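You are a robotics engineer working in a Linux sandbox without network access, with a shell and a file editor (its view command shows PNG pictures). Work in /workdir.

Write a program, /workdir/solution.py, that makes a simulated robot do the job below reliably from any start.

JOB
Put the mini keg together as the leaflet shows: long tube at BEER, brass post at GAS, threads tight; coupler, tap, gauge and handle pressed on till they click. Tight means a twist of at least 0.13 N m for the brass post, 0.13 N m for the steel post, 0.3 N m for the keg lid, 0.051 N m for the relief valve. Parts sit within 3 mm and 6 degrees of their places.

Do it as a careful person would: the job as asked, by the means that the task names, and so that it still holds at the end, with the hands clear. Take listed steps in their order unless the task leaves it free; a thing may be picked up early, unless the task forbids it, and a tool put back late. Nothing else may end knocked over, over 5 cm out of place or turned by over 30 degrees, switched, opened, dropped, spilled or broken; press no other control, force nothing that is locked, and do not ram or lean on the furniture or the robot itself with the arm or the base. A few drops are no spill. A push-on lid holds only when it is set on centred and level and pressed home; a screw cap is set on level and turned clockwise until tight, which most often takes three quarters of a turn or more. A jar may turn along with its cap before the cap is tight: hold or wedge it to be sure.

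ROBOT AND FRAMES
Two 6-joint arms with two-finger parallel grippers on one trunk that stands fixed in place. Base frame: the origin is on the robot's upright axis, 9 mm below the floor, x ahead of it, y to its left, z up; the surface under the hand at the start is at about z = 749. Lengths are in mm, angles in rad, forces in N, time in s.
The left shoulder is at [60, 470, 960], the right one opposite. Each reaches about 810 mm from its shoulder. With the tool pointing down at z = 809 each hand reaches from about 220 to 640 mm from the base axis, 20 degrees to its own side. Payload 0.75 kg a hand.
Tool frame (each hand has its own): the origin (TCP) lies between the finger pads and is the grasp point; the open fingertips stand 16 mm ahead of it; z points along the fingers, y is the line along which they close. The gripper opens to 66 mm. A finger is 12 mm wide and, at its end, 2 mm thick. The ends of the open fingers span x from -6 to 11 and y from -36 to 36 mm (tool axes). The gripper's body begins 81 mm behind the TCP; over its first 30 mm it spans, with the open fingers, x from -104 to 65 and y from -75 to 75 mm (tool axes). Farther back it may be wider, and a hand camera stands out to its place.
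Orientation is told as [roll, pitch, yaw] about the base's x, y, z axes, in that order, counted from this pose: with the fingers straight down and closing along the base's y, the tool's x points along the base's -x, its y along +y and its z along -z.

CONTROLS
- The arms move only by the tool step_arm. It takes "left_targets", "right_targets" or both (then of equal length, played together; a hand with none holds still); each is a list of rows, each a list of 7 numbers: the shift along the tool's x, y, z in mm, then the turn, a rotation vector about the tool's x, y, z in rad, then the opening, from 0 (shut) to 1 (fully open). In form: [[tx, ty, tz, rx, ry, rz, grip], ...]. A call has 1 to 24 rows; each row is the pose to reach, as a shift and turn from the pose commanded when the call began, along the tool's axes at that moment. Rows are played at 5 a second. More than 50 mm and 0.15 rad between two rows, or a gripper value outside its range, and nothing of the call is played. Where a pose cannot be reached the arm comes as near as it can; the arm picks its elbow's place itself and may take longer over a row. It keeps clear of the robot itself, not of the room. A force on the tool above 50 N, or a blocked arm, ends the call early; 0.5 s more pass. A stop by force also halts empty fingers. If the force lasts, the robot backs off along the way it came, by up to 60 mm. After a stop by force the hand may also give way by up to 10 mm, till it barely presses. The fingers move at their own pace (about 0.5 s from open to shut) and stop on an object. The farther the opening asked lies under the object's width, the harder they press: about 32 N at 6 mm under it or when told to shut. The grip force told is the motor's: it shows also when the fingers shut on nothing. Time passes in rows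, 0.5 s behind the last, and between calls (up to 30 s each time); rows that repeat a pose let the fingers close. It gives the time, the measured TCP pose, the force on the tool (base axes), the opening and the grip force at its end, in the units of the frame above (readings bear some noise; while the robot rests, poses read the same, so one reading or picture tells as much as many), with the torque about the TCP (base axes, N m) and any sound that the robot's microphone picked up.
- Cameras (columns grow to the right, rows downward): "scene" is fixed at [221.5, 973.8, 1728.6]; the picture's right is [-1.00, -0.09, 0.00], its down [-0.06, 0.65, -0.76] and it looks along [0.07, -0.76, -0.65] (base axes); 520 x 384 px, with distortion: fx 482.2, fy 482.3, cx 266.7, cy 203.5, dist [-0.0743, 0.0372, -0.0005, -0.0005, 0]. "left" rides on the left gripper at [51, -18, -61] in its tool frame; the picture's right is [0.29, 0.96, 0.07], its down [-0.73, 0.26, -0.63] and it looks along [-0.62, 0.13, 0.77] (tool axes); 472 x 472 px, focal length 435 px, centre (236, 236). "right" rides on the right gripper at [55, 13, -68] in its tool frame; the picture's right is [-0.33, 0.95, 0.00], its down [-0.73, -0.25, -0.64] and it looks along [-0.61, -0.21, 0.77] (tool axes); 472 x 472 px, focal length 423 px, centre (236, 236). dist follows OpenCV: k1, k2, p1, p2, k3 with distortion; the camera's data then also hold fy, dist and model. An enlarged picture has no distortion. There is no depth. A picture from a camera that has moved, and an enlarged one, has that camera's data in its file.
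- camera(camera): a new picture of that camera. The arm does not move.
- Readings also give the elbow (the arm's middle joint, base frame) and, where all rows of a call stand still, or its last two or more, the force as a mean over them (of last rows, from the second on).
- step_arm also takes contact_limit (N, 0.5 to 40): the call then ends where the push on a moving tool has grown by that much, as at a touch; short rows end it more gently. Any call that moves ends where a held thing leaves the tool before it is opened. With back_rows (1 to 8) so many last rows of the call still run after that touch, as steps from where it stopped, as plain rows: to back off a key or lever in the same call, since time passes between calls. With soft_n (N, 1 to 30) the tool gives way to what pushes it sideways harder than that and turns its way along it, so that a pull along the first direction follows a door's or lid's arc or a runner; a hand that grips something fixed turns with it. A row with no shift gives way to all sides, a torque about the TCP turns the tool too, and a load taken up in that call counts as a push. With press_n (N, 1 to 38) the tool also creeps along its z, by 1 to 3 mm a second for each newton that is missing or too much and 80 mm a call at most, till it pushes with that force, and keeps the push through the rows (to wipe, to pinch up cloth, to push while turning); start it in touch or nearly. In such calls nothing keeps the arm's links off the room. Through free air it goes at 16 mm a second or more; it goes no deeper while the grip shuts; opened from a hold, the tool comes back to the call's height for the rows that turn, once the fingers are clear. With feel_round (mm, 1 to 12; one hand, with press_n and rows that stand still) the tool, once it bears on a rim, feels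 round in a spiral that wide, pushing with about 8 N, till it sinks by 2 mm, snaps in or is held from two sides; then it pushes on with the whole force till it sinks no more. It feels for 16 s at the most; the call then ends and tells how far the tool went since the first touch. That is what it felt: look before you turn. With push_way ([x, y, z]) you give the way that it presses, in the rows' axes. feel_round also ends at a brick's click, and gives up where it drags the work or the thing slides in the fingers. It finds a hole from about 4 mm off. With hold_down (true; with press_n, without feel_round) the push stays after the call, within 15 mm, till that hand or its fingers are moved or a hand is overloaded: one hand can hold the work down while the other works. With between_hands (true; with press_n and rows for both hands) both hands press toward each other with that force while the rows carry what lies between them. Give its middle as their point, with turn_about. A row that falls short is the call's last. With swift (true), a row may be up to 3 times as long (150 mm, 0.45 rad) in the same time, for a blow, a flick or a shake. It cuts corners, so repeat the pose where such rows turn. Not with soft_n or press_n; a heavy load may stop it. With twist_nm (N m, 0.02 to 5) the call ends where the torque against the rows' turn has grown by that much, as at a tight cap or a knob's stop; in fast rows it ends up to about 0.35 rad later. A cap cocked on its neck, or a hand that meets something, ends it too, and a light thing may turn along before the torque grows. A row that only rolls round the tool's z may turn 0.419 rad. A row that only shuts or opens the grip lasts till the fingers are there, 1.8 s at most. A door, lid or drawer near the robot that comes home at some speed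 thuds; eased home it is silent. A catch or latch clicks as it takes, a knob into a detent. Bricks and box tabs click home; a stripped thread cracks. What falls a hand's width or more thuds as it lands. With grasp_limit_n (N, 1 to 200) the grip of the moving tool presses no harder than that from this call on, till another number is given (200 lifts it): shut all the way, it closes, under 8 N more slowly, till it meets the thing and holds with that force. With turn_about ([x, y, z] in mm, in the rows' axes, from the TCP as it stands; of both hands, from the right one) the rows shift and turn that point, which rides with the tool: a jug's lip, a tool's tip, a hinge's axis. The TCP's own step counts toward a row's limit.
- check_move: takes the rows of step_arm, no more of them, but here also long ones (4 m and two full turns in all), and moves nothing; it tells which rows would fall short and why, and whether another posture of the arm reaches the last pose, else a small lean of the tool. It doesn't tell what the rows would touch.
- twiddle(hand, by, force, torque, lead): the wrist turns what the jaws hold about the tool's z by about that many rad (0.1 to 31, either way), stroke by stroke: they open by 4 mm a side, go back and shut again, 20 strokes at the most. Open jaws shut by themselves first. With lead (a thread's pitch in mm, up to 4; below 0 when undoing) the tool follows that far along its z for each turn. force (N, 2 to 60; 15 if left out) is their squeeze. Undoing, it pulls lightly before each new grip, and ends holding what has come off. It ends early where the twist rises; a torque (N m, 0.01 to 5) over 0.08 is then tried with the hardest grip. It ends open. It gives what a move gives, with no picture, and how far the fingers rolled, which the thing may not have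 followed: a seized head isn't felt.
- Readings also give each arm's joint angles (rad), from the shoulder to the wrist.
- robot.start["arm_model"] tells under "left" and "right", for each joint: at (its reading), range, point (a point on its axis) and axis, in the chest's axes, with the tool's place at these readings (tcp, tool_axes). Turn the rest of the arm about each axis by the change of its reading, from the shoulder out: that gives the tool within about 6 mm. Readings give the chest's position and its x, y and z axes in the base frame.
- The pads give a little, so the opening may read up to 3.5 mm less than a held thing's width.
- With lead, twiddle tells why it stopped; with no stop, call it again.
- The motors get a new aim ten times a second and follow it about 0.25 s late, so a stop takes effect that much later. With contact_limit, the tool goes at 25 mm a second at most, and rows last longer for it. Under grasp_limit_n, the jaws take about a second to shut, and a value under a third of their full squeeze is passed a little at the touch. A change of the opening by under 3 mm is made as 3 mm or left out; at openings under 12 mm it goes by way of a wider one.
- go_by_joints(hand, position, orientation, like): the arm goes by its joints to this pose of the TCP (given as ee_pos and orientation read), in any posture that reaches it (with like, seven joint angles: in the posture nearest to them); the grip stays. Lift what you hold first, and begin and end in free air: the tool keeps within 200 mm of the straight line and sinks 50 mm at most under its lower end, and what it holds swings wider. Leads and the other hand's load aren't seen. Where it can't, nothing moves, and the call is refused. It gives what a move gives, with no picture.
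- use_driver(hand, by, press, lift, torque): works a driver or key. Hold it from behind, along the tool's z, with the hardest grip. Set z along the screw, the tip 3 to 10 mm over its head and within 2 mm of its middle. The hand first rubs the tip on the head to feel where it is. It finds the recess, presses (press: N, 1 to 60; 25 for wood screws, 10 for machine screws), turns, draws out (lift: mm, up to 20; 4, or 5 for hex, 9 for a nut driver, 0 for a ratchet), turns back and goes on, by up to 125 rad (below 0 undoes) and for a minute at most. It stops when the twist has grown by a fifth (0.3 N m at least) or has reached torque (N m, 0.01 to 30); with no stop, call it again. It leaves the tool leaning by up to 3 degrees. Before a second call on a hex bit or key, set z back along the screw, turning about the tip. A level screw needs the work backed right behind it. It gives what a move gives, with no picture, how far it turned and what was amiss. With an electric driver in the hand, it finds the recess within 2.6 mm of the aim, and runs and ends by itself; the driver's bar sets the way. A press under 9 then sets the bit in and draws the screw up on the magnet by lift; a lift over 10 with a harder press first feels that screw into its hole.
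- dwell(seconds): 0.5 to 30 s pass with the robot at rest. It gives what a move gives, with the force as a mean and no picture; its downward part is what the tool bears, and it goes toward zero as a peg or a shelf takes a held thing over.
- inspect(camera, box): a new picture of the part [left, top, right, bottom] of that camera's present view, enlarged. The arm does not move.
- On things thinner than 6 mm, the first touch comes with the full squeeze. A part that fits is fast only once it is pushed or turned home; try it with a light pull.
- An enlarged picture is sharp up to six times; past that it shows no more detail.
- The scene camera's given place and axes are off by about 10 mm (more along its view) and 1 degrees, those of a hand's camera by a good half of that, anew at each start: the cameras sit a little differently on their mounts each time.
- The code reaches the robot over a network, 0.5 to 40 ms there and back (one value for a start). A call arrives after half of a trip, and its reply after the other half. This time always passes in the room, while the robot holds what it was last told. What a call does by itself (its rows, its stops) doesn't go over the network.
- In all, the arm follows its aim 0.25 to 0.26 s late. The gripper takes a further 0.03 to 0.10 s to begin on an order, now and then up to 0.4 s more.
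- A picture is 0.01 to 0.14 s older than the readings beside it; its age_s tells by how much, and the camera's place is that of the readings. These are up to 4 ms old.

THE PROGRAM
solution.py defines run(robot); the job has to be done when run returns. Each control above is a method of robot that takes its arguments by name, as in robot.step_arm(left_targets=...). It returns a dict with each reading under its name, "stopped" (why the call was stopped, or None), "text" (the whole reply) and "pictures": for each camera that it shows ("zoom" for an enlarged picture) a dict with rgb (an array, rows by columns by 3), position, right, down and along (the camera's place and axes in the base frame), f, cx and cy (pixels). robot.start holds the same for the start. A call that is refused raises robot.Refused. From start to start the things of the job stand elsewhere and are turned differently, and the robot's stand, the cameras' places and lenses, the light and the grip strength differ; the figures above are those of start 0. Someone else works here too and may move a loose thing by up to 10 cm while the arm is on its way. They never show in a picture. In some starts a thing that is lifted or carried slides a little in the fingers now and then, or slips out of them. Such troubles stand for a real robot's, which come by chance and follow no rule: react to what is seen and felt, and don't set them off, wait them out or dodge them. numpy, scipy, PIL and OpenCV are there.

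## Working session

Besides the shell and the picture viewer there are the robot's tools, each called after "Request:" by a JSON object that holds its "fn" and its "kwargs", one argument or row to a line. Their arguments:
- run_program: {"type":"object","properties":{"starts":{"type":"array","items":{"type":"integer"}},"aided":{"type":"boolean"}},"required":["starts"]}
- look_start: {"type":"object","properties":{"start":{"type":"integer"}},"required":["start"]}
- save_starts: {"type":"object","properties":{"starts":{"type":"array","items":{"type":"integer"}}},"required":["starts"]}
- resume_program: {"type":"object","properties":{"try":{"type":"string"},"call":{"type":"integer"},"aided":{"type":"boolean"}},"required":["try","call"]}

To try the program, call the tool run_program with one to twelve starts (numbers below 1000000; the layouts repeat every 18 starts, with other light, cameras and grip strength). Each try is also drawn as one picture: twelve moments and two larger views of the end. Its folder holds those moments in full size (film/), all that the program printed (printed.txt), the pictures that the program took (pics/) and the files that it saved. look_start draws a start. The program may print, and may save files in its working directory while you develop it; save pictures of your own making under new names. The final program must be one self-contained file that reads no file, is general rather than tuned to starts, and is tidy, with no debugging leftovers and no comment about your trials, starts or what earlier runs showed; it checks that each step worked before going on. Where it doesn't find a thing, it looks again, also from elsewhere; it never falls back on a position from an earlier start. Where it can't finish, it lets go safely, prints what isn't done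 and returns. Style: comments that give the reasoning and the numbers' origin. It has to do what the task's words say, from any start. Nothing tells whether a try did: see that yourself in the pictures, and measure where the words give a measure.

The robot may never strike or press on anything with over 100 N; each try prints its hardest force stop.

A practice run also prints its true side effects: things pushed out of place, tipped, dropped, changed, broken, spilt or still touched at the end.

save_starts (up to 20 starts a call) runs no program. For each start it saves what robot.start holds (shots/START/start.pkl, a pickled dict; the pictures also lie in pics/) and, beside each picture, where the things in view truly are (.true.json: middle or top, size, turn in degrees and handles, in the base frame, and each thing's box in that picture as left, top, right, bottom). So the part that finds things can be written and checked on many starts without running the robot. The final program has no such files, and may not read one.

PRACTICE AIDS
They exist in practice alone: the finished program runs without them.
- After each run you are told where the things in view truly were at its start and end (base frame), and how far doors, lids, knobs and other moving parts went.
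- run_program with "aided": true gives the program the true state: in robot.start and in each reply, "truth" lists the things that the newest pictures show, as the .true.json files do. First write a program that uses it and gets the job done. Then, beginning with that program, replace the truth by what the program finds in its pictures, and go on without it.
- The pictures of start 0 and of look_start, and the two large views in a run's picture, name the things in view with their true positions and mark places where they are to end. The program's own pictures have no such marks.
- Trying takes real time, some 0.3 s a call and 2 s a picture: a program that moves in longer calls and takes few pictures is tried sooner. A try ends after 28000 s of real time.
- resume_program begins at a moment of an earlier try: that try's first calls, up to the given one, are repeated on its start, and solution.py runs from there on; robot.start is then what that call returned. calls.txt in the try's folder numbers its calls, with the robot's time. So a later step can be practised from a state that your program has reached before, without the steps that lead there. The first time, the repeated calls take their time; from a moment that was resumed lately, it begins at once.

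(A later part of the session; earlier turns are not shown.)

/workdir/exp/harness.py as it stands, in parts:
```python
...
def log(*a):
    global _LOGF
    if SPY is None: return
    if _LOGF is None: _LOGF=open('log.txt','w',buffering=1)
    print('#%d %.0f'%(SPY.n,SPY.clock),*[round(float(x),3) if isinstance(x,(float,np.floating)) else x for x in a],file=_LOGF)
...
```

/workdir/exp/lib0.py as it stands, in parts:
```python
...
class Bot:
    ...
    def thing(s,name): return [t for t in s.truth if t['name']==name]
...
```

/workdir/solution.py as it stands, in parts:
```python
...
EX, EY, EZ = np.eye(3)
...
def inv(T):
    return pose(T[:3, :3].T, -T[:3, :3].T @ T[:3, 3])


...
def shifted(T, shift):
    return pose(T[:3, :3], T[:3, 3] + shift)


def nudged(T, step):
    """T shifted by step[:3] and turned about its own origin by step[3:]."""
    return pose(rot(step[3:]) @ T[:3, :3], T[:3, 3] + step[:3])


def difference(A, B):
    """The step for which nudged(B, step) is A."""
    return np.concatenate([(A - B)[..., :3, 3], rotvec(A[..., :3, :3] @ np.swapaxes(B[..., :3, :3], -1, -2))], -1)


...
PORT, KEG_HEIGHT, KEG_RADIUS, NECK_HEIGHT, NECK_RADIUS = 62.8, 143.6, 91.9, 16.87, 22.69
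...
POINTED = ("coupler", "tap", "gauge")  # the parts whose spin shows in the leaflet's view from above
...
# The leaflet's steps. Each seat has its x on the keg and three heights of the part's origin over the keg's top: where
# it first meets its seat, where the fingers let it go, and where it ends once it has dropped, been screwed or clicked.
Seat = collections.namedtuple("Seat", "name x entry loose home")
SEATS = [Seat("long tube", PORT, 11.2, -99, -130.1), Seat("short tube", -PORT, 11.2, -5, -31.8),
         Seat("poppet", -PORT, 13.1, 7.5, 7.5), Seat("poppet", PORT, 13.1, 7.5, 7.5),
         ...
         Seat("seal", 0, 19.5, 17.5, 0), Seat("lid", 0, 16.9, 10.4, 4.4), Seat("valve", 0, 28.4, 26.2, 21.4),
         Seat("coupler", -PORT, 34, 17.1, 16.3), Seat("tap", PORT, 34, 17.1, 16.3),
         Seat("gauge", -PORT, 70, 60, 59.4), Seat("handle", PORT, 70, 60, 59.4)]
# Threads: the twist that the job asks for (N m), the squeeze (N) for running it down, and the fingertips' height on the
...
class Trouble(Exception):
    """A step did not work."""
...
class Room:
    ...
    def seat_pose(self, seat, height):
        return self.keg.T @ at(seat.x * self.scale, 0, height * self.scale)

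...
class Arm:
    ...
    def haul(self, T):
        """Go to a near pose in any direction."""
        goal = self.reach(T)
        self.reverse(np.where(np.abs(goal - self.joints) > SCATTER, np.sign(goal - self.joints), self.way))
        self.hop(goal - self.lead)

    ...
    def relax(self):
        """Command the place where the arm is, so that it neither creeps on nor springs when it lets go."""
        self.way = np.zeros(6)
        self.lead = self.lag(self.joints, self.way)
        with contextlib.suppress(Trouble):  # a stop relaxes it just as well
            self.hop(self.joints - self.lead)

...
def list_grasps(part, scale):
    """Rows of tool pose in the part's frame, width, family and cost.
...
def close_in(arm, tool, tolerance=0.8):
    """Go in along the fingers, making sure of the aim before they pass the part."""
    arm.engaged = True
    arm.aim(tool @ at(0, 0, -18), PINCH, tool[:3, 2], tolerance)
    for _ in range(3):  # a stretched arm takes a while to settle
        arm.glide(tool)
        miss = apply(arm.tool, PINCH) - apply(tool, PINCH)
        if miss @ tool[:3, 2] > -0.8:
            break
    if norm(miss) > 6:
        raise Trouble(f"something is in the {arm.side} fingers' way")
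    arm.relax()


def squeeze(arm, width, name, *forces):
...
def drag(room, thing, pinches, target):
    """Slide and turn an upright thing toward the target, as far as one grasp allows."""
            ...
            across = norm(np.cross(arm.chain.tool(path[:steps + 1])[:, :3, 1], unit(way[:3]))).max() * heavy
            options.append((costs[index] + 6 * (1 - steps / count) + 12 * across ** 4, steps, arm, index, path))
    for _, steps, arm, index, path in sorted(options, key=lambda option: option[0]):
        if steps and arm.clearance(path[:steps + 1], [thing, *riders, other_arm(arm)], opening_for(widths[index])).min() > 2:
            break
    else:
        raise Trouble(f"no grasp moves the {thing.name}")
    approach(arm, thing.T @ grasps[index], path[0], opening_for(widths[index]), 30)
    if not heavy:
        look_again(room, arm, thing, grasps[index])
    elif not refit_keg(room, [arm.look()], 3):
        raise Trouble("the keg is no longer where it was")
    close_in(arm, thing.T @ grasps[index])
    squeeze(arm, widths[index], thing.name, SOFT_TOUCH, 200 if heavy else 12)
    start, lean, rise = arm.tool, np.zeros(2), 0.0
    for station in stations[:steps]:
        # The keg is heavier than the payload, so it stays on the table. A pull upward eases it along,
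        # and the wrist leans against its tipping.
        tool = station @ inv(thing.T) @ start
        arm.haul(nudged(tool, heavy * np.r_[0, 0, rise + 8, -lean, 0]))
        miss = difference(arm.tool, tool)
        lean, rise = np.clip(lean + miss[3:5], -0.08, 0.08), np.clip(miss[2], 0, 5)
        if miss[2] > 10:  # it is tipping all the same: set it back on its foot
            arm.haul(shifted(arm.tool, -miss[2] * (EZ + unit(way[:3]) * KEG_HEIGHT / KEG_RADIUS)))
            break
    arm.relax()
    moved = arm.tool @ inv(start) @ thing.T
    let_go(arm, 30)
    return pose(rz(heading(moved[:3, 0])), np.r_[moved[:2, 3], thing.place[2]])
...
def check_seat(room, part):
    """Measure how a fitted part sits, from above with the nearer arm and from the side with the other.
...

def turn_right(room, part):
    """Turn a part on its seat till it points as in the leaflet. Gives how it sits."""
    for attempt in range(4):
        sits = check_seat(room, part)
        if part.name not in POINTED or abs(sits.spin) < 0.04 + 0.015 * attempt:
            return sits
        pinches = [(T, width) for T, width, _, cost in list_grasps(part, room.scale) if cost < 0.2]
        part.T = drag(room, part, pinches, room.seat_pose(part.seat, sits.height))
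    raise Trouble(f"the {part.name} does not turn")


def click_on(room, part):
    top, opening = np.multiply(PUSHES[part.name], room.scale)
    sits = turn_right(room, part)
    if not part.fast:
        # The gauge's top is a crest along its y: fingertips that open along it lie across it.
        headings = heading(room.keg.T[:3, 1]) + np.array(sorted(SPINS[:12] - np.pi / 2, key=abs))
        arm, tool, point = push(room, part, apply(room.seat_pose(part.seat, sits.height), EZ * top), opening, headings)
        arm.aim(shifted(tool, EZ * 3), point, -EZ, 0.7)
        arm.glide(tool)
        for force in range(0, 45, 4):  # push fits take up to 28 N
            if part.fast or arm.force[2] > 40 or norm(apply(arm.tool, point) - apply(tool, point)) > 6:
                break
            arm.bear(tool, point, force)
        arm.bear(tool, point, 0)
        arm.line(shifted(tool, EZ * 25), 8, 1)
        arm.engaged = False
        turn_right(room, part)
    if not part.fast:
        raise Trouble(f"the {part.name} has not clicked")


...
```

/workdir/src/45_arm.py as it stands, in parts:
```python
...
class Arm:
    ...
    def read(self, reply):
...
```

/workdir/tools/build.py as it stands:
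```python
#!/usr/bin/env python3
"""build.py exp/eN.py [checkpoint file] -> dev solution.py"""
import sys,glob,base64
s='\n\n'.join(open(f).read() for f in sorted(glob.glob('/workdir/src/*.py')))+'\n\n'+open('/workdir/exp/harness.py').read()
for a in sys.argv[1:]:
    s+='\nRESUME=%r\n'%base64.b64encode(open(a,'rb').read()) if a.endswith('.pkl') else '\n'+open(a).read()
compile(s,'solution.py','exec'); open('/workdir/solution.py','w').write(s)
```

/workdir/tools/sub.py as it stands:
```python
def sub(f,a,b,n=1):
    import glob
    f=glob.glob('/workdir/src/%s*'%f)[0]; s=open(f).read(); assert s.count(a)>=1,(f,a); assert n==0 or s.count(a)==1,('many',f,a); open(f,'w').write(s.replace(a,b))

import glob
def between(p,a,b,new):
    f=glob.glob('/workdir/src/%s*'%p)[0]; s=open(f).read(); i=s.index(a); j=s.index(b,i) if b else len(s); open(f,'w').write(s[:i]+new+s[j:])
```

```bash
cd /workdir && cat src/60* src/75* ; sed -n 1,150p src/40*
```

```text
# ---------------------------------------------------------------------------
# Choosing grasps. A lying part has to be stood up on its way, so the grasp must
# suit both the place where it lies and the place where it goes.
# ---------------------------------------------------------------------------
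PINCH = np.array([3.0, 0.0, 11.0])  # the middle of the pads, 5 mm behind their ends
BACK_OFF = 40.0  # the hand comes and goes along its fingers from this far
LIFT = 45.0  # clears the rack, which is up to 33 mm high
SPINS = np.arange(24) * np.pi / 12


def turns_about_z(angles):
    T = np.zeros((len(angles), 4, 4)) + np.eye(4)
    T[:, :3, :3] = spins(EZ, angles)
    return T


def opening_for(width, play=14):
    return np.minimum(width + play, WIDEST)


def pinch_pose(height, spin, tilt, flip):
    R = rz(spin) @ ry(-tilt) @ DOWN @ rz(flip)
    return pose(R, EZ * height - R @ PINCH)


@functools.lru_cache(maxsize=None)
def list_grasps(part, scale):
    """Rows of tool pose in the part's frame, width, family and cost.

    Grasps of a round part that differ only by a spin about its axis are one family.
    """
    rows = []
    asides = (SEAL_WALL, -SEAL_WALL) if part.name == "seal" else (0,)
    choices = itertools.product(PINCHES[part.name], np.radians(np.arange(0, 151, 10)), (0, np.pi), asides, (False, True))
    for family, ((height, width, drawback), tilt, flip, aside, shallow) in enumerate(choices, 1):
        if shallow and (tilt < 0.5 or part.name in ("seal", "lid")):
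            continue
        # Where the table is in the way, the pads' leading corner passes the part's axis by only 2 to 3.4 mm.
        short = shallow * (5 * (np.sin(tilt) + abs(np.cos(tilt))) - np.clip(width * scale / 2 - 1.8, 2, 3.4))
        near = part.skin[np.abs(part.skin[:, 2] - height * scale) < 45]
        for number, spin in enumerate(SPINS):
            T = shifted(pinch_pose(height * scale, spin, tilt, flip) @ at(0, aside * scale, 0), -short * direction(spin, 0))
            # What the closing fingers, taken 1 mm wider, meet first must be the pinch, not a flange or a barb.
            x, y, z = apply(inv(T), near).T
            behind = 16 - z
            beside = np.max([-behind, -1.8 - 0.344 * behind - x, x - 8.3 - 0.2 * behind], axis=0)
            if aside or abs(2 * np.max((np.abs(y) - 0.05 * behind)[beside < 1], initial=0) + 0.3 - width * scale) < 1.2:
                cost = tilt * {"seal": 3.0, "lid": 1.0}.get(part.name, 0.05)  # flat parts are best taken from above
                cost += drawback + 1.5 * shallow
                cost += (T[2, 0] < -0.1) * height / 100  # with its camera underneath, the hand can't see the seat
                # A finger close under a barb or spout would lift the part when it is drawn back.
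                overhang = (np.abs(y) > width * scale / 2 + 4) & (near[:, 2] > height * scale) & (not aside)
                cost += 8 * ramp(np.min(beside[overhang], initial=9), 7, 3)
                rows.append((T, width * scale, family * len(SPINS) + number * (part.name in POINTED), cost))
    return rows


class Grasps:
    """All grasps of a part. The one in which it is held, if it is, comes first."""

    def __init__(self, room, part):
        rows = list_grasps(part, room.scale)
        for arm in room.arms:
            if arm.held is part:
                turns = turns_about_z(SPINS[:1] if part.name in POINTED else SPINS)
                rows = [(turn @ inv(part.in_hand) @ at(0, 0, -2), arm.width, 0, 0.0) for turn in turns] + rows  # 2 mm are forgiven
        self.poses, self.widths, self.families, self.costs = map(np.array, zip(*rows))

    def best_of_family(self, costs):
        best = np.full(self.families.max() + 1, np.inf)
        np.minimum.at(best, self.families, costs)
        return best[self.families]


def reach_costs(arm, tools, openings, rise, ignore, back=BACK_OFF):
    """How awkward each tool pose is (infinite where it can't be worked in), and the posture for it.

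    The hand must also be free to back off from there and to rise. A stretched elbow is dear, as it moves in jerks.
    """
    stations = np.stack([tools, tools @ at(0, 0, -back), at(0, 0, rise) @ tools, at(0, 0, rise / 3) @ tools], 1)
    joints = np.swapaxes(arm.chain.solutions(stations), 1, 2)
    room_left, bend = leeway(joints).min(2), np.abs(joints[..., 4]).min(2)
    costs = (0.05 / (np.abs(room_left) + 0.05) + 0.2 / np.maximum(bend - 0.2, 0.01)
             + 0.15 / np.maximum(joints[:, :, [0, 3], 2].min(2) - 0.35, 0.1) ** 2 + 0.02 * norm(joints[:, :, 0] - arm.joints))
    costs[(room_left < 0) | (bend < STRAIGHT_WRIST + 0.05) | (np.ptp(joints, axis=2).max(2) > 1.2)] = np.inf
    rows, branch = np.arange(len(tools)), costs.argmin(1)
    costs, joints, openings = costs[rows, branch], joints[rows, branch], np.broadcast_to(openings, len(tools))
    for station in range(stations.shape[1]):
        left = np.flatnonzero(np.isfinite(costs))
        if len(left):
            balls = arm.balls(joints[left, station], openings[left])
            balls[..., 3] += np.where(balls[..., 3] > 0, 6, 0)  # the fingers may come nearer than the body
            gaps = arm.room.clearance(balls, ignore, 15.0)
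            costs[left] += np.where(gaps > 1.2, 1.0 / np.maximum(gaps, 1), np.inf)
    return costs, joints[:, 0]


def free_spots(room, part, count, keep_off=None):
    """Places on the table with room round them, spread over where the arms work best."""
    spots = np.array(list(itertools.product(np.arange(250, 570, 25), np.arange(-550, 551, 25), [room.table])))
    gaps = room.clearance(np.c_[spots + 5 * EZ, np.zeros(len(spots))][:, None], [part, "table"], 100.0)
    gaps = np.minimum(gaps, on_grid(distance_to(~room.top), spots) - 20)
    gaps = np.minimum(gaps, room.keg.distance(spots + 5 * EZ) - 25)
    if keep_off is not None:
        gaps = np.minimum(gaps, keep_off(spots) - 40)
    spots, gaps = spots[gaps > 50], gaps[gaps > 50]
    merits, chosen = gaps - 0.1 * np.abs(spots[:, 1]), []
    while len(chosen) < count and np.isfinite(merits).any():
        chosen.append(spots[merits.argmax()])
        merits[norm(spots - chosen[-1]) < 130] = -np.inf
    return chosen


def table_poses(part, spots):
    """Poses in which a part can be put down at the spots, each with its extra cost."""
    yaws = turns_about_z(SPINS[::2])
    face = [part.name in POINTED, part.name in POINTED, 1]
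    lying = sorted((rest for rest in part.rests if abs(rest[2, 2]) < 0.5), key=lambda rest: norm((rest - part.T)[2, :3] * face))
    poses = [(yaw @ rest, 1.0) for yaw in yaws for rest in lying[:1]]
    if part.name not in TOPPLY:
        slender = part.length > 4 * part.shape[0].r[2]
        poses += [(yaw, 2.0 if slender else 0.5) for yaw in (yaws if part.name in POINTED else yaws[:1])]
    if part.in_hand is not None:  # the last resort for one that has swung: just as it hangs under an upright hand
        hanging = pose(DOWN) @ part.in_hand
        lowest = min(apply(hanging, part.skin)[:, 2].min(), -16)
        poses += [(yaw @ at(0, 0, -lowest) @ hanging, 8.0) for yaw in yaws[::3]]
    return [(at(*spot) @ T, cost) for spot in spots for T, cost in poses]


def stopovers(room, part):
    """Poses in which a part can be put down to be taken anew."""
    found = table_poses(part, free_spots(room, part, 5))
    if part.name not in TOPPLY + ("seal", "lid", "short tube"):
        # Beside the neck a level hand has room, as its body hangs over the keg's edge.
        found += [(room.keg.T @ at(0, side * 60 * room.scale, 0) @ T, cost + 0.5)
                  for side in (1, -1) for T, cost in table_poses(part, [np.zeros(3)])
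                  if T[2, 2] == 1 and (side * T[1, 1] < 0.6 or part.name != "tap")]
    return found


class Move:
    """One arm's way with a part: the grasp, the pose to bring it to, and the postures at both ends."""

    def __init__(self, room, part, goals, rise):
        """Plan the first move of the cheapest way to one of the goals, which are poses with extra costs."""
        grasps = Grasps(room, part)

        def reach(T, height, wanted, play=14):
            costs, postures = np.full(wanted.shape, np.inf), np.zeros(wanted.shape + (6,))
            for side, arm in enumerate(room.arms):
                pick = wanted[side]
                if pick.any() and norm(T[:3, 3] - arm.shoulder) < 830 + part.length:
                    costs[side, pick], postures[side, pick] = reach_costs(
                        arm, T @ grasps.poses[pick], opening_for(grasps.widths[pick], play), height, [part])
                # A pose that has failed once is dear; one that has failed twice is barred.
                failures = sum(norm((T @ grasps.poses - tool).reshape(-1, 16) / np.tile([1, 1, 1, 80], 4)) < 0.6
                               for other, tool in part.shunned if other is arm)
                costs[side] += grasps.costs + np.where(failures > 1, np.inf, 3.0 * failures)
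            return costs, postures, np.array([grasps.best_of_family(row) for row in costs])

        every = np.ones((2, len(grasps.poses)), bool)
        for play in (14, 7, 4):  # where the room is tight, the fingers open less
            here, there, _ = reach(part.T, LIFT, every & (part.in_hand is None), play)
            if np.isfinite(here).any():
                break
        here[[arm.held is part for arm in room.arms], 0] = 0
        takeable = np.isfinite([grasps.best_of_family(row) for row in here])
        places, onward = goals, [cost for _, cost in goals]
        ends = [reach(T, rise, takeable) for T, _ in goals]
        if min(cost + (here + end[2]).min() for end, cost in zip(ends, onward)) > 5:
            stops = stopovers(room, part)
            places, onward = goals + stops, onward + [np.inf] * len(stops)
            ends = [reach(T, rise, every) for T, _ in goals] + [reach(T, LIFT, every) for T, _ in stops]
            for _ in range(2):  # up to two stopovers
                best = np.min([cost + end[2] for end, cost in zip(ends, onward)], axis=0)
                onward[len(goals):] = [cost + (end[2] + best).min() for end, (_, cost) in zip(ends[len(goals):], stops)]
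        totals = np.array([cost + here + end[2] for end, cost in zip(ends, onward)])
        end, side, first = np.unravel_index(totals.argmin(), totals.shape)
        self.cost = totals.min()
        if not np.isfinite(self.cost):
            part.shunned.clear()
            raise Unreachable(f"no grasp brings the {part.name} to its place")
        last = np.where(grasps.families == grasps.families[first], ends[end][0][side], np.inf).argmin()
        self.arm, self.final = room.arms[side], end < len(goals)
        self.grasp, self.width, self.opening = grasps.poses[first], grasps.widths[first], opening_for(grasps.widths[first], play)
        self.target = places[end][0] @ grasps.poses[last] @ inv(self.grasp)
        self.postures = there[side, first], ends[end][1][side, last]
        log("plan", part.name, self.arm.side, self.cost, self.final, "tilt", np.arccos(-self.grasp[2, 2]), self.width, self.target[:3, 3], self.target[2, 2])
# ---------------------------------------------------------------------------
# Bringing the keg within reach. A hand that points straight down, as it must
# for screwing, gets 550 mm from its shoulder at the height of the keg's top.
# ---------------------------------------------------------------------------
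UPRIGHT_REACH = 550.0


def on_table(room, thing):
    return thing in room.holders or thing in room.things and thing in room.loose and not thing.perched and (
        thing.centre[2] < room.keg.place[2] - 40)


def stand_costs(room, poses):
    """How awkward the keg is to work on in each of the poses; infinite where it can't be."""
    seats = carried(np.c_[np.outer([0, -PORT, PORT], EX) * room.scale, np.zeros(3)], poses)[..., None, :2]
    away = norm(seats - [arm.shoulder[:2] for arm in room.arms])
    near, far = away.min(-1), away.max((-1, -2))  # the nearer arm screws, but either may bring the part
    costs = ((np.maximum(near - [500, 480, 480], 0) / 50) ** 2).sum(-1) + (np.maximum(far - 590, 0) / 60) ** 2
    # Screwing makes it creep by up to 20 mm, and it must not come to lean on the robot's platform.
    costs += (np.maximum(STAND + KEG_RADIUS * room.scale + 20 - poses[..., 0, 3], 0) / 7) ** 3
    for part in room.loose:
        if part.cramped and on_table(room, part):
            costs += (np.maximum(KEG_RADIUS * room.scale + 130 - norm(poses[..., :2, 3] - part.centre[:2]), 0) / 20) ** 2
    return np.where((near.max(-1) < UPRIGHT_REACH) & (far < 780), costs, np.inf)


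def off_track(points, start, ends):
    """How far each of the points is from the straight tracks between a start and each of the ends, seen from above."""
    ways, points = (ends - start)[..., None, :2], (points - start)[:, :2]
    shares = np.clip((points * ways).sum(-1) / np.maximum((ways ** 2).sum(-1), 1e-9), 0, 1)
    return norm(points - shares[..., None] * ways)


def keg_stand(room, stuck):
    """The best pose for the keg, and the loose parts that are in its way there. The stuck ones can't be moved."""
    keg, radius = room.keg, KEG_RADIUS * room.scale
    places = np.array(list(itertools.product(np.arange(290, 500, 10), np.arange(-250, 251, 10), keg.place[2:])))
    places = places[on_grid(distance_to(~room.top), places) > radius - 5]
    poses = np.array([at(*place) for place in places])[:, None] @ turns_about_z(SPINS) @ pose(keg.T[:3, :3])
    costs = stand_costs(room, poses) + norm(places - keg.place)[:, None] / 150 + 0.5 * np.abs(wrap(SPINS))
    if any(part.name == "lid" for part in room.fitted):  # it is then held by the lid, which a turn to the left would undo
        costs[:, wrap(SPINS) > 0.01] = np.inf
    blocking = {}
    for thing in room.things:
        if on_table(room, thing):
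            corners = thing.shape[0].corners[:4] if thing in room.holders else None
            outline = thing.balls[:, :3] if corners is None else np.vstack(np.linspace(corners, np.roll(corners, 1, 0), 12))
            points = apply(thing.T, outline)
            # A hand needs 50 mm beside the keg; what is already near its start may stay so while it moves off.
            passed = off_track(points, keg.place, places).min(1) < min(radius + 15, norm((points - keg.place)[:, :2]).min() - 1)
            blocking[thing] = passed | (cdist(places[:, :2], points[:, :2]).min(1) < radius + (50 if corners is None else 25))
            costs[blocking[thing]] += 100 if thing in stuck or thing in room.holders else 1.2
    best = np.unravel_index(costs.argmin(), costs.shape)
    log("stand", poses[best][:3, 3], wrap(SPINS[best[1]]), costs[best], stand_costs(room, keg.T), [thing.name for thing, blocks in blocking.items() if blocks[best[0]]])
    if costs[best] > 100:
        raise Trouble("there is no room for the keg within reach")
    return poses[best], [thing for thing, blocks in blocking.items() if blocks[best[0]]], costs[best]


def place_keg(room):
    """Slide the keg to a good place, by its neck, unless it stands nearly as well."""
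    keg, stuck, searched = room.keg, [], False
    for _ in range(14):
        target, in_way, cost = keg_stand(room, stuck)
        settled = room.fitted and not any(part.cramped for part in room.loose)  # then a move risks more than it gains
        if stand_costs(room, keg.T) < cost + (10 if settled else 1.0):
            return
        if any(part not in room.things for part in room.loose) and not searched:  # it might lie in the way
            survey(room)
            searched = True
            continue
        if in_way:
            try:
                set_aside(room, in_way[0], lambda spots: off_track(spots, keg.place, target[:3, 3]) - KEG_RADIUS * room.scale)
            except Unreachable:
                stuck.append(in_way[0])
            continue
        height, width = (14, 55.6) if any(part.name == "lid" for part in room.fitted) else (11, 45.4)
        pinches = [(pinch_pose(height * room.scale, *turns), width * room.scale)
                   for turns in itertools.product(SPINS, np.radians(np.arange(0, 61, 10)), (0, np.pi))]
        room.move_keg(drag(room, keg, pinches, target))
        find_keg(room)
    raise Trouble("the keg does not come within reach")
# ---------------------------------------------------------------------------
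# What stands on the table, and how far an arm is from it.
# ---------------------------------------------------------------------------
STAND = 177.0  # the robot's own platform, a slab from z = 772 to 840, reaches this far ahead


class Trouble(Exception):
    """A step did not work."""


class Lost(Trouble):
    """A part is not in the fingers as it should be."""


class NoWay(Trouble):
    """An arm finds no free way to a posture."""


class Unreachable(Trouble):
    """No grasp brings a part to where it should go."""


class Thing:
    """A part or an obstacle. While a hand holds it, in_hand is its pose in that tool's frame."""

    def __init__(self, name, shape, T=np.eye(4)):
        self.name, self.shape, self.T = name, shape, T
        self.in_hand = None
        self.extent = max(solid.extent for solid in shape)

    @property
    def place(self):
        return self.T[:3, 3]

    def distance(self, points):
        local = apply(inv(self.T), points)
        return np.min([solid.distance(local) for solid in self.shape], axis=0)


def sized(name, scale):
    return placed(SHAPES[name], np.eye(4), scale)


class Part(Thing):
    def __init__(self, seat, scale):
        super().__init__(seat.name, sized(seat.name, scale))
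        self.seat = seat
        self.done = False
        self.fast = False  # whether it has clicked, or been turned onto its thread
        self.skin, self.normals, self.colours = map(np.concatenate, zip(*[solid.surface(1.2) for solid in self.shape]))
        self.length = self.skin[:, 2].max()
        self.middle = EZ * self.length / 2
        self.shunned = []  # the arms and tool poses that failed with it
        self.perched = False  # whether it was just seen sitting wrongly on its seat
        self.cramped = False  # whether the hands lacked the room to get at it
        # Points on the rims and along the axis stand for the part when it is carried past things.
        around = spins(EZ, np.arange(8) * np.pi / 4)[..., 0]
        points = np.vstack([apply(solid.frame, np.vstack([around * r + EZ * z for r, z in zip(solid.r, solid.z)]
                                                         + [EZ * z for z in np.arange(solid.z.min(), solid.z.max(), 15)]))
                            for solid in self.shape])
        points = points[np.unique(np.round(points / 4), axis=0, return_index=True)[1]]
        self.balls = np.c_[points, np.zeros(len(points))]
        # Its resting poses on the level z = 0, with the middle of its axis over the origin.
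        turns = [ry(tilt) @ rz(spin) for tilt, spin in np.radians(RESTS[self.name])]
        self.rests = [pose(R, [-R[0, 2] * self.length / 2, 0, -(self.skin @ R[2]).min()]) for R in turns]

    @property
    def centre(self):
        return apply(self.T, self.middle)

    @contextlib.contextmanager
    def trying(self, arm, tool):
        """Shun a tool pose from now on, unless what is tried in it works."""
        self.shunned.append((arm, tool))
        yield
        self.shunned.pop()


class Room:
    def __init__(self):
        self.table = 760.0  # the highest that the task allows, till the calibration has measured it
        self.scale = 1.07  # the middle of the kits' sizes, likewise
        self.things = [Thing("stand", [box(400, 1600, 68)], at(STAND - 200, 0, 772)),
                       Thing("mast", [box(400, 600, 1200)], at(-250, 0, 700))]
        self.keg = Thing("keg", sized("keg", self.scale), at(450, 0, 749 + KEG_HEIGHT * self.scale))  # till it is seen
        self.things.append(self.keg)
        # What may stand on a table that has not been surveyed: parts up to the long tube's height, and the leaflet behind.
        self.unknown = [Thing("parts", [box(700, 1500, 190)], at(540, 0, 760)),
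                        Thing("far", [box(300, 1500, 290)], at(760, 0, 760))]
        self.arms = []
        self.holders = []  # the rack and the drying board
        self.parts = []  # in the leaflet's order; those whose places are known are also among the things
        self.fitted = []  # the parts that are on their seats
        self.top = self.backdrop = None  # where the table's top is, and what stands behind it
        self.at_work = None  # the part that is being fitted
        self.failures = 0  # how often the present step has failed
        self.chance = np.random.default_rng(0)

    @property
    def loose(self):
        return [part for part in self.parts if part not in self.fitted]

    @contextlib.contextmanager
    def unsurveyed(self):
        """Keep the arms high for a while."""
        self.things += self.unknown
        try:
            yield
        finally:
            self.forget(*self.unknown)

    def whims(self, count):
        """Random costs that grow with each failure, so that a step is not tried the same way over and over."""
        return self.chance.uniform(0, 0.7 * self.failures ** 2, count)

    def forget(self, *things):
        self.things = [thing for thing in self.things if thing not in things]

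    def seat_pose(self, seat, height):
        return self.keg.T @ at(seat.x * self.scale, 0, height * self.scale)

    def over_seat(self, part):
        return norm((part.place - self.seat_pose(part.seat, 0)[:3, 3])[:2]) < 12

    def move_keg(self, T):
        for thing in self.fitted:
            thing.T = T @ inv(self.keg.T) @ thing.T
        self.keg.T = T

    def clearance(self, balls, ignore=(), enough=60.0):
        """For each set of balls, the smallest distance to the table and to what is not in a hand."""
        gaps = np.minimum(balls[..., 2] - balls[..., 3] - self.table, enough) if "table" not in ignore else (
            np.full(balls.shape[:-1], enough))
        for thing in self.things:
            if thing.in_hand is None and thing not in ignore:
                near = norm(balls[..., :3] - thing.place) - balls[..., 3] < thing.extent + enough
                if near.any():
                    gaps[near] = np.minimum(gaps[near], thing.distance(balls[near][:, :3]) - balls[near][:, 3])
        return gaps.min(-1)

    def solids(self, point, ignore=()):
        """The solids, in the base frame, that may hide what a camera looks for near the point."""
        return [solid.placed(thing.T) for thing in self.things if thing not in ignore and thing.name in SHAPES
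                and (thing is self.keg or thing.distance(point) < 70) for solid in thing.shape]


def carried(balls, T):
    """The balls at each of the poses T."""
    points = balls[..., :3] @ np.swapaxes(T[..., :3, :3], -1, -2) + T[..., None, :3, 3]
    return np.concatenate([points, np.broadcast_to(balls[..., 3:], points.shape[:-1] + (1,))], -1)
```

```bash
cd /workdir && cat > /tmp/s2.py <<'E'
import glob,re,os,collections,numpy as np,sys
S=collections.defaultdict(list)
for d in sorted(sum([glob.glob('runs/%s_*'%r) for r in sys.argv[1:]],[])):
    if not os.path.exists(d+'/log.txt'): continue
    L=open(d+'/log.txt').read().split('\n'); part=None; sp=[]; y=None
    for l in L:
        m=re.search(r'===== (.*)',l)
        if m: part=m[1]; sp=[]
        if part not in('gauge','tap','coupler'): continue
        m=re.search(r'on seat %s (\S+) \S+ \S+ \[(.*?)\]'%part,l)
        if m: sp.append('%.1f(%.2f)'%(np.degrees(float(m[2].split()[3])),float(m[1])))
        if 'snap' in l: sp.append('*')
        m=re.search(r'TRUTH (\w+) \[\(\[.*?\], (\S+),',l)
        if m and m[1]==part: y=float(m[2])
        if m and m[1]=='keg' and y is not None:
            e=(y-float(m[2])+180)%360-180; S[part].append(e); y=None
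            if abs(e)>=3 or len(sp)>4: print(d[5:],part,e,' '.join(sp))
for k in S: print(k,len(S[k]),sorted(collections.Counter(np.abs(S[k]).tolist()).items()))
E
python3 /tmp/s2.py 047 051 052 061
```

```text
047_start50 tap 1.0 59.4(0.54) 59.6(0.56) -0.0(0.50) * -0.4(0.48)
047_start55 coupler -1.0 6.7(0.56) 0.8(0.57) * -6.1(0.60) -1.5(0.56)
047_start60 coupler 0.0 -100.2(0.63) -0.2(0.63) * -3.2(0.61) 3.7(0.62) 1.0(0.62)
051_start66 coupler -3.0 5.6(0.58) -2.3(0.56) * -1.5(0.55)
051_start67 coupler 1.0 -104.9(0.62) -5.2(0.53) 0.6(0.54) * 0.7(0.57)
051_start71 gauge 0.0 -60.7(0.48) -1.3(0.49) * -2.9(0.50) -2.0(0.48)
052_start65 gauge 0.0 -107.1(0.44) -0.1(0.59) * -2.7(0.47) 1.9(0.46)
052_start66 coupler -1.0 -12.1(0.11) 6.6(0.10) -16.0(0.61) -1.3(0.57) * -0.6(0.55)
052_start74 coupler 0.0 -89.6(0.60) -4.7(0.59) -0.2(0.59) * -0.4(0.61)
052_start77 gauge 3.0 164.3(0.57) -3.5(0.45) 3.2(0.64) * 3.4(0.62) 3.4(0.63) 3.2(0.64)
052_start79 coupler 0.0 -107.2(0.64) -106.9(0.61) -107.1(0.64) -0.9(0.60) * -0.5(0.62)
052_start81 tap 4.0 -3.2(0.55) 4.1(0.53) 1.7(0.54) * 3.0(0.54) 3.2(0.56) 3.2(0.55)
coupler 44 [(0.0, 23), (1.0, 19), (2.0, 1), (3.0, 1)]
tap 43 [(0.0, 21), (1.0, 20), (2.0, 1), (4.0, 1)]
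gauge 43 [(0.0, 27), (1.0, 11), (2.0, 4), (3.0, 1)]
```

```bash
cd /workdir && cp -r src old/src_v2 && df -h /workdir | tail -1 && python3 - <<'E'
exec(open('tools/sub.py').read())
sub('25','''         Seat("coupler", -PORT, 34, 17.1, 16.3), Seat("tap", PORT, 34, 17.1, 16.3),
         Seat("gauge", -PORT, 70, 60, 59.4), Seat("handle", PORT, 70, 60, 59.4)]''',
'''         Seat("coupler", -PORT, 34, 18.4, 16.3), Seat("tap", PORT, 34, 18.4, 16.3),
         Seat("gauge", -PORT, 70, 61.7, 59.4), Seat("handle", PORT, 70, 60, 59.4)]''')
sub('25','''# it first meets its seat, where the fingers let it go, and where it ends once it has dropped, been screwed or clicked.
''','''# it first meets its seat, where the fingers let it go, and where it ends once it has dropped, been screwed or clicked.
# A pointed part is let go 1 mm short of its catch, as it can't be turned right once it has clicked.
''')
sub('65','''        # The keg is heavier than the payload, so it stays on the table. A pull upward eases it along,
        # and the wrist leans against its tipping.
        tool = station @ inv(thing.T) @ start
        arm.haul(nudged(tool, heavy * np.r_[0, 0, rise + 8, -lean, 0]))
''','''        # The keg is heavier than the payload, so it stays on the table. A pull upward eases it along, and the
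        # wrist leans against its tipping. A part is raised off its catch, or it might click half way round.
        tool = station @ inv(thing.T) @ start
        arm.haul(nudged(tool, np.r_[0, 0, rise + 8, -lean, 0]) if heavy else shifted(tool, 2.5 * EZ))
''')
sub('65','''            break
    arm.relax()
    moved =''','''            break
    if not heavy:
        arm.haul(shifted(tool, EZ))
        log("   back", difference(arm.tool, tool), arm.force)
    arm.relax()
    moved =''')
between('72','def turn_right','def click_on','''def turn_right(room, part):
    """Turn a part on its seat till it points as in the leaflet; the job allows 0.105 rad. Gives how it sits."""
    for attempt in range(4):
        sits = check_seat(room, part)
        if part.name not in POINTED or abs(sits.spin) < (0.1 if part.fast else 0.04 + 0.015 * attempt):
            return sits
        if not part.fast:  # one that has clicked would take the keg round with it
            pinches = [(T, width) for T, width, _, cost in list_grasps(part, room.scale) if cost < 0.2]
            part.T = drag(room, part, pinches, room.seat_pose(part.seat, sits.height))
    raise Trouble(f"the {part.name} does not point as it should")


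''')
E
sed -n '/^def turn_right/,/^def flatten/p' src/72*; printf 'TRIES=8\n' > /tmp/o.py; python3 tools/build.py exp/job.py /tmp/o.py
```

```text
/dev/vda        252G  6.4G   75G   8% /
def turn_right(room, part):
    """Turn a part on its seat till it points as in the leaflet; the job allows 0.105 rad. Gives how it sits."""
    for attempt in range(4):
        sits = check_seat(room, part)
        if part.name not in POINTED or abs(sits.spin) < (0.1 if part.fast else 0.04 + 0.015 * attempt):
            return sits
        if not part.fast:  # one that has clicked would take the keg round with it
            pinches = [(T, width) for T, width, _, cost in list_grasps(part, room.scale) if cost < 0.2]
            part.T = drag(room, part, pinches, room.seat_pose(part.seat, sits.height))
    raise Trouble(f"the {part.name} does not point as it should")


def click_on(room, part):
    top, opening = np.multiply(PUSHES[part.name], room.scale)
    sits = turn_right(room, part)
    if not part.fast:
        # The gauge's top is a crest along its y: fingertips that open along it lie across it.
        headings = heading(room.keg.T[:3, 1]) + np.array(sorted(SPINS[:12] - np.pi / 2, key=abs))
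        arm, tool, point = push(room, part, apply(room.seat_pose(part.seat, sits.height), EZ * top), opening, headings)
        arm.aim(shifted(tool, EZ * 3), point, -EZ, 0.7)
        arm.glide(tool)
        for force in range(0, 45, 4):  # push fits take up to 28 N
            if part.fast or arm.force[2] > 40 or norm(apply(arm.tool, point) - apply(tool, point)) > 6:
                break
            arm.bear(tool, point, force)
            log("   bear", force, apply(arm.tool, point) - apply(tool, point), arm.force, part.fast)
        arm.bear(tool, point, 0)
        arm.line(shifted(tool, EZ * 25), 8, 1)
        arm.engaged = False
        turn_right(room, part)
    if not part.fast:
        raise Trouble(f"the {part.name} has not clicked")


def flatten_seal(room, part):
```

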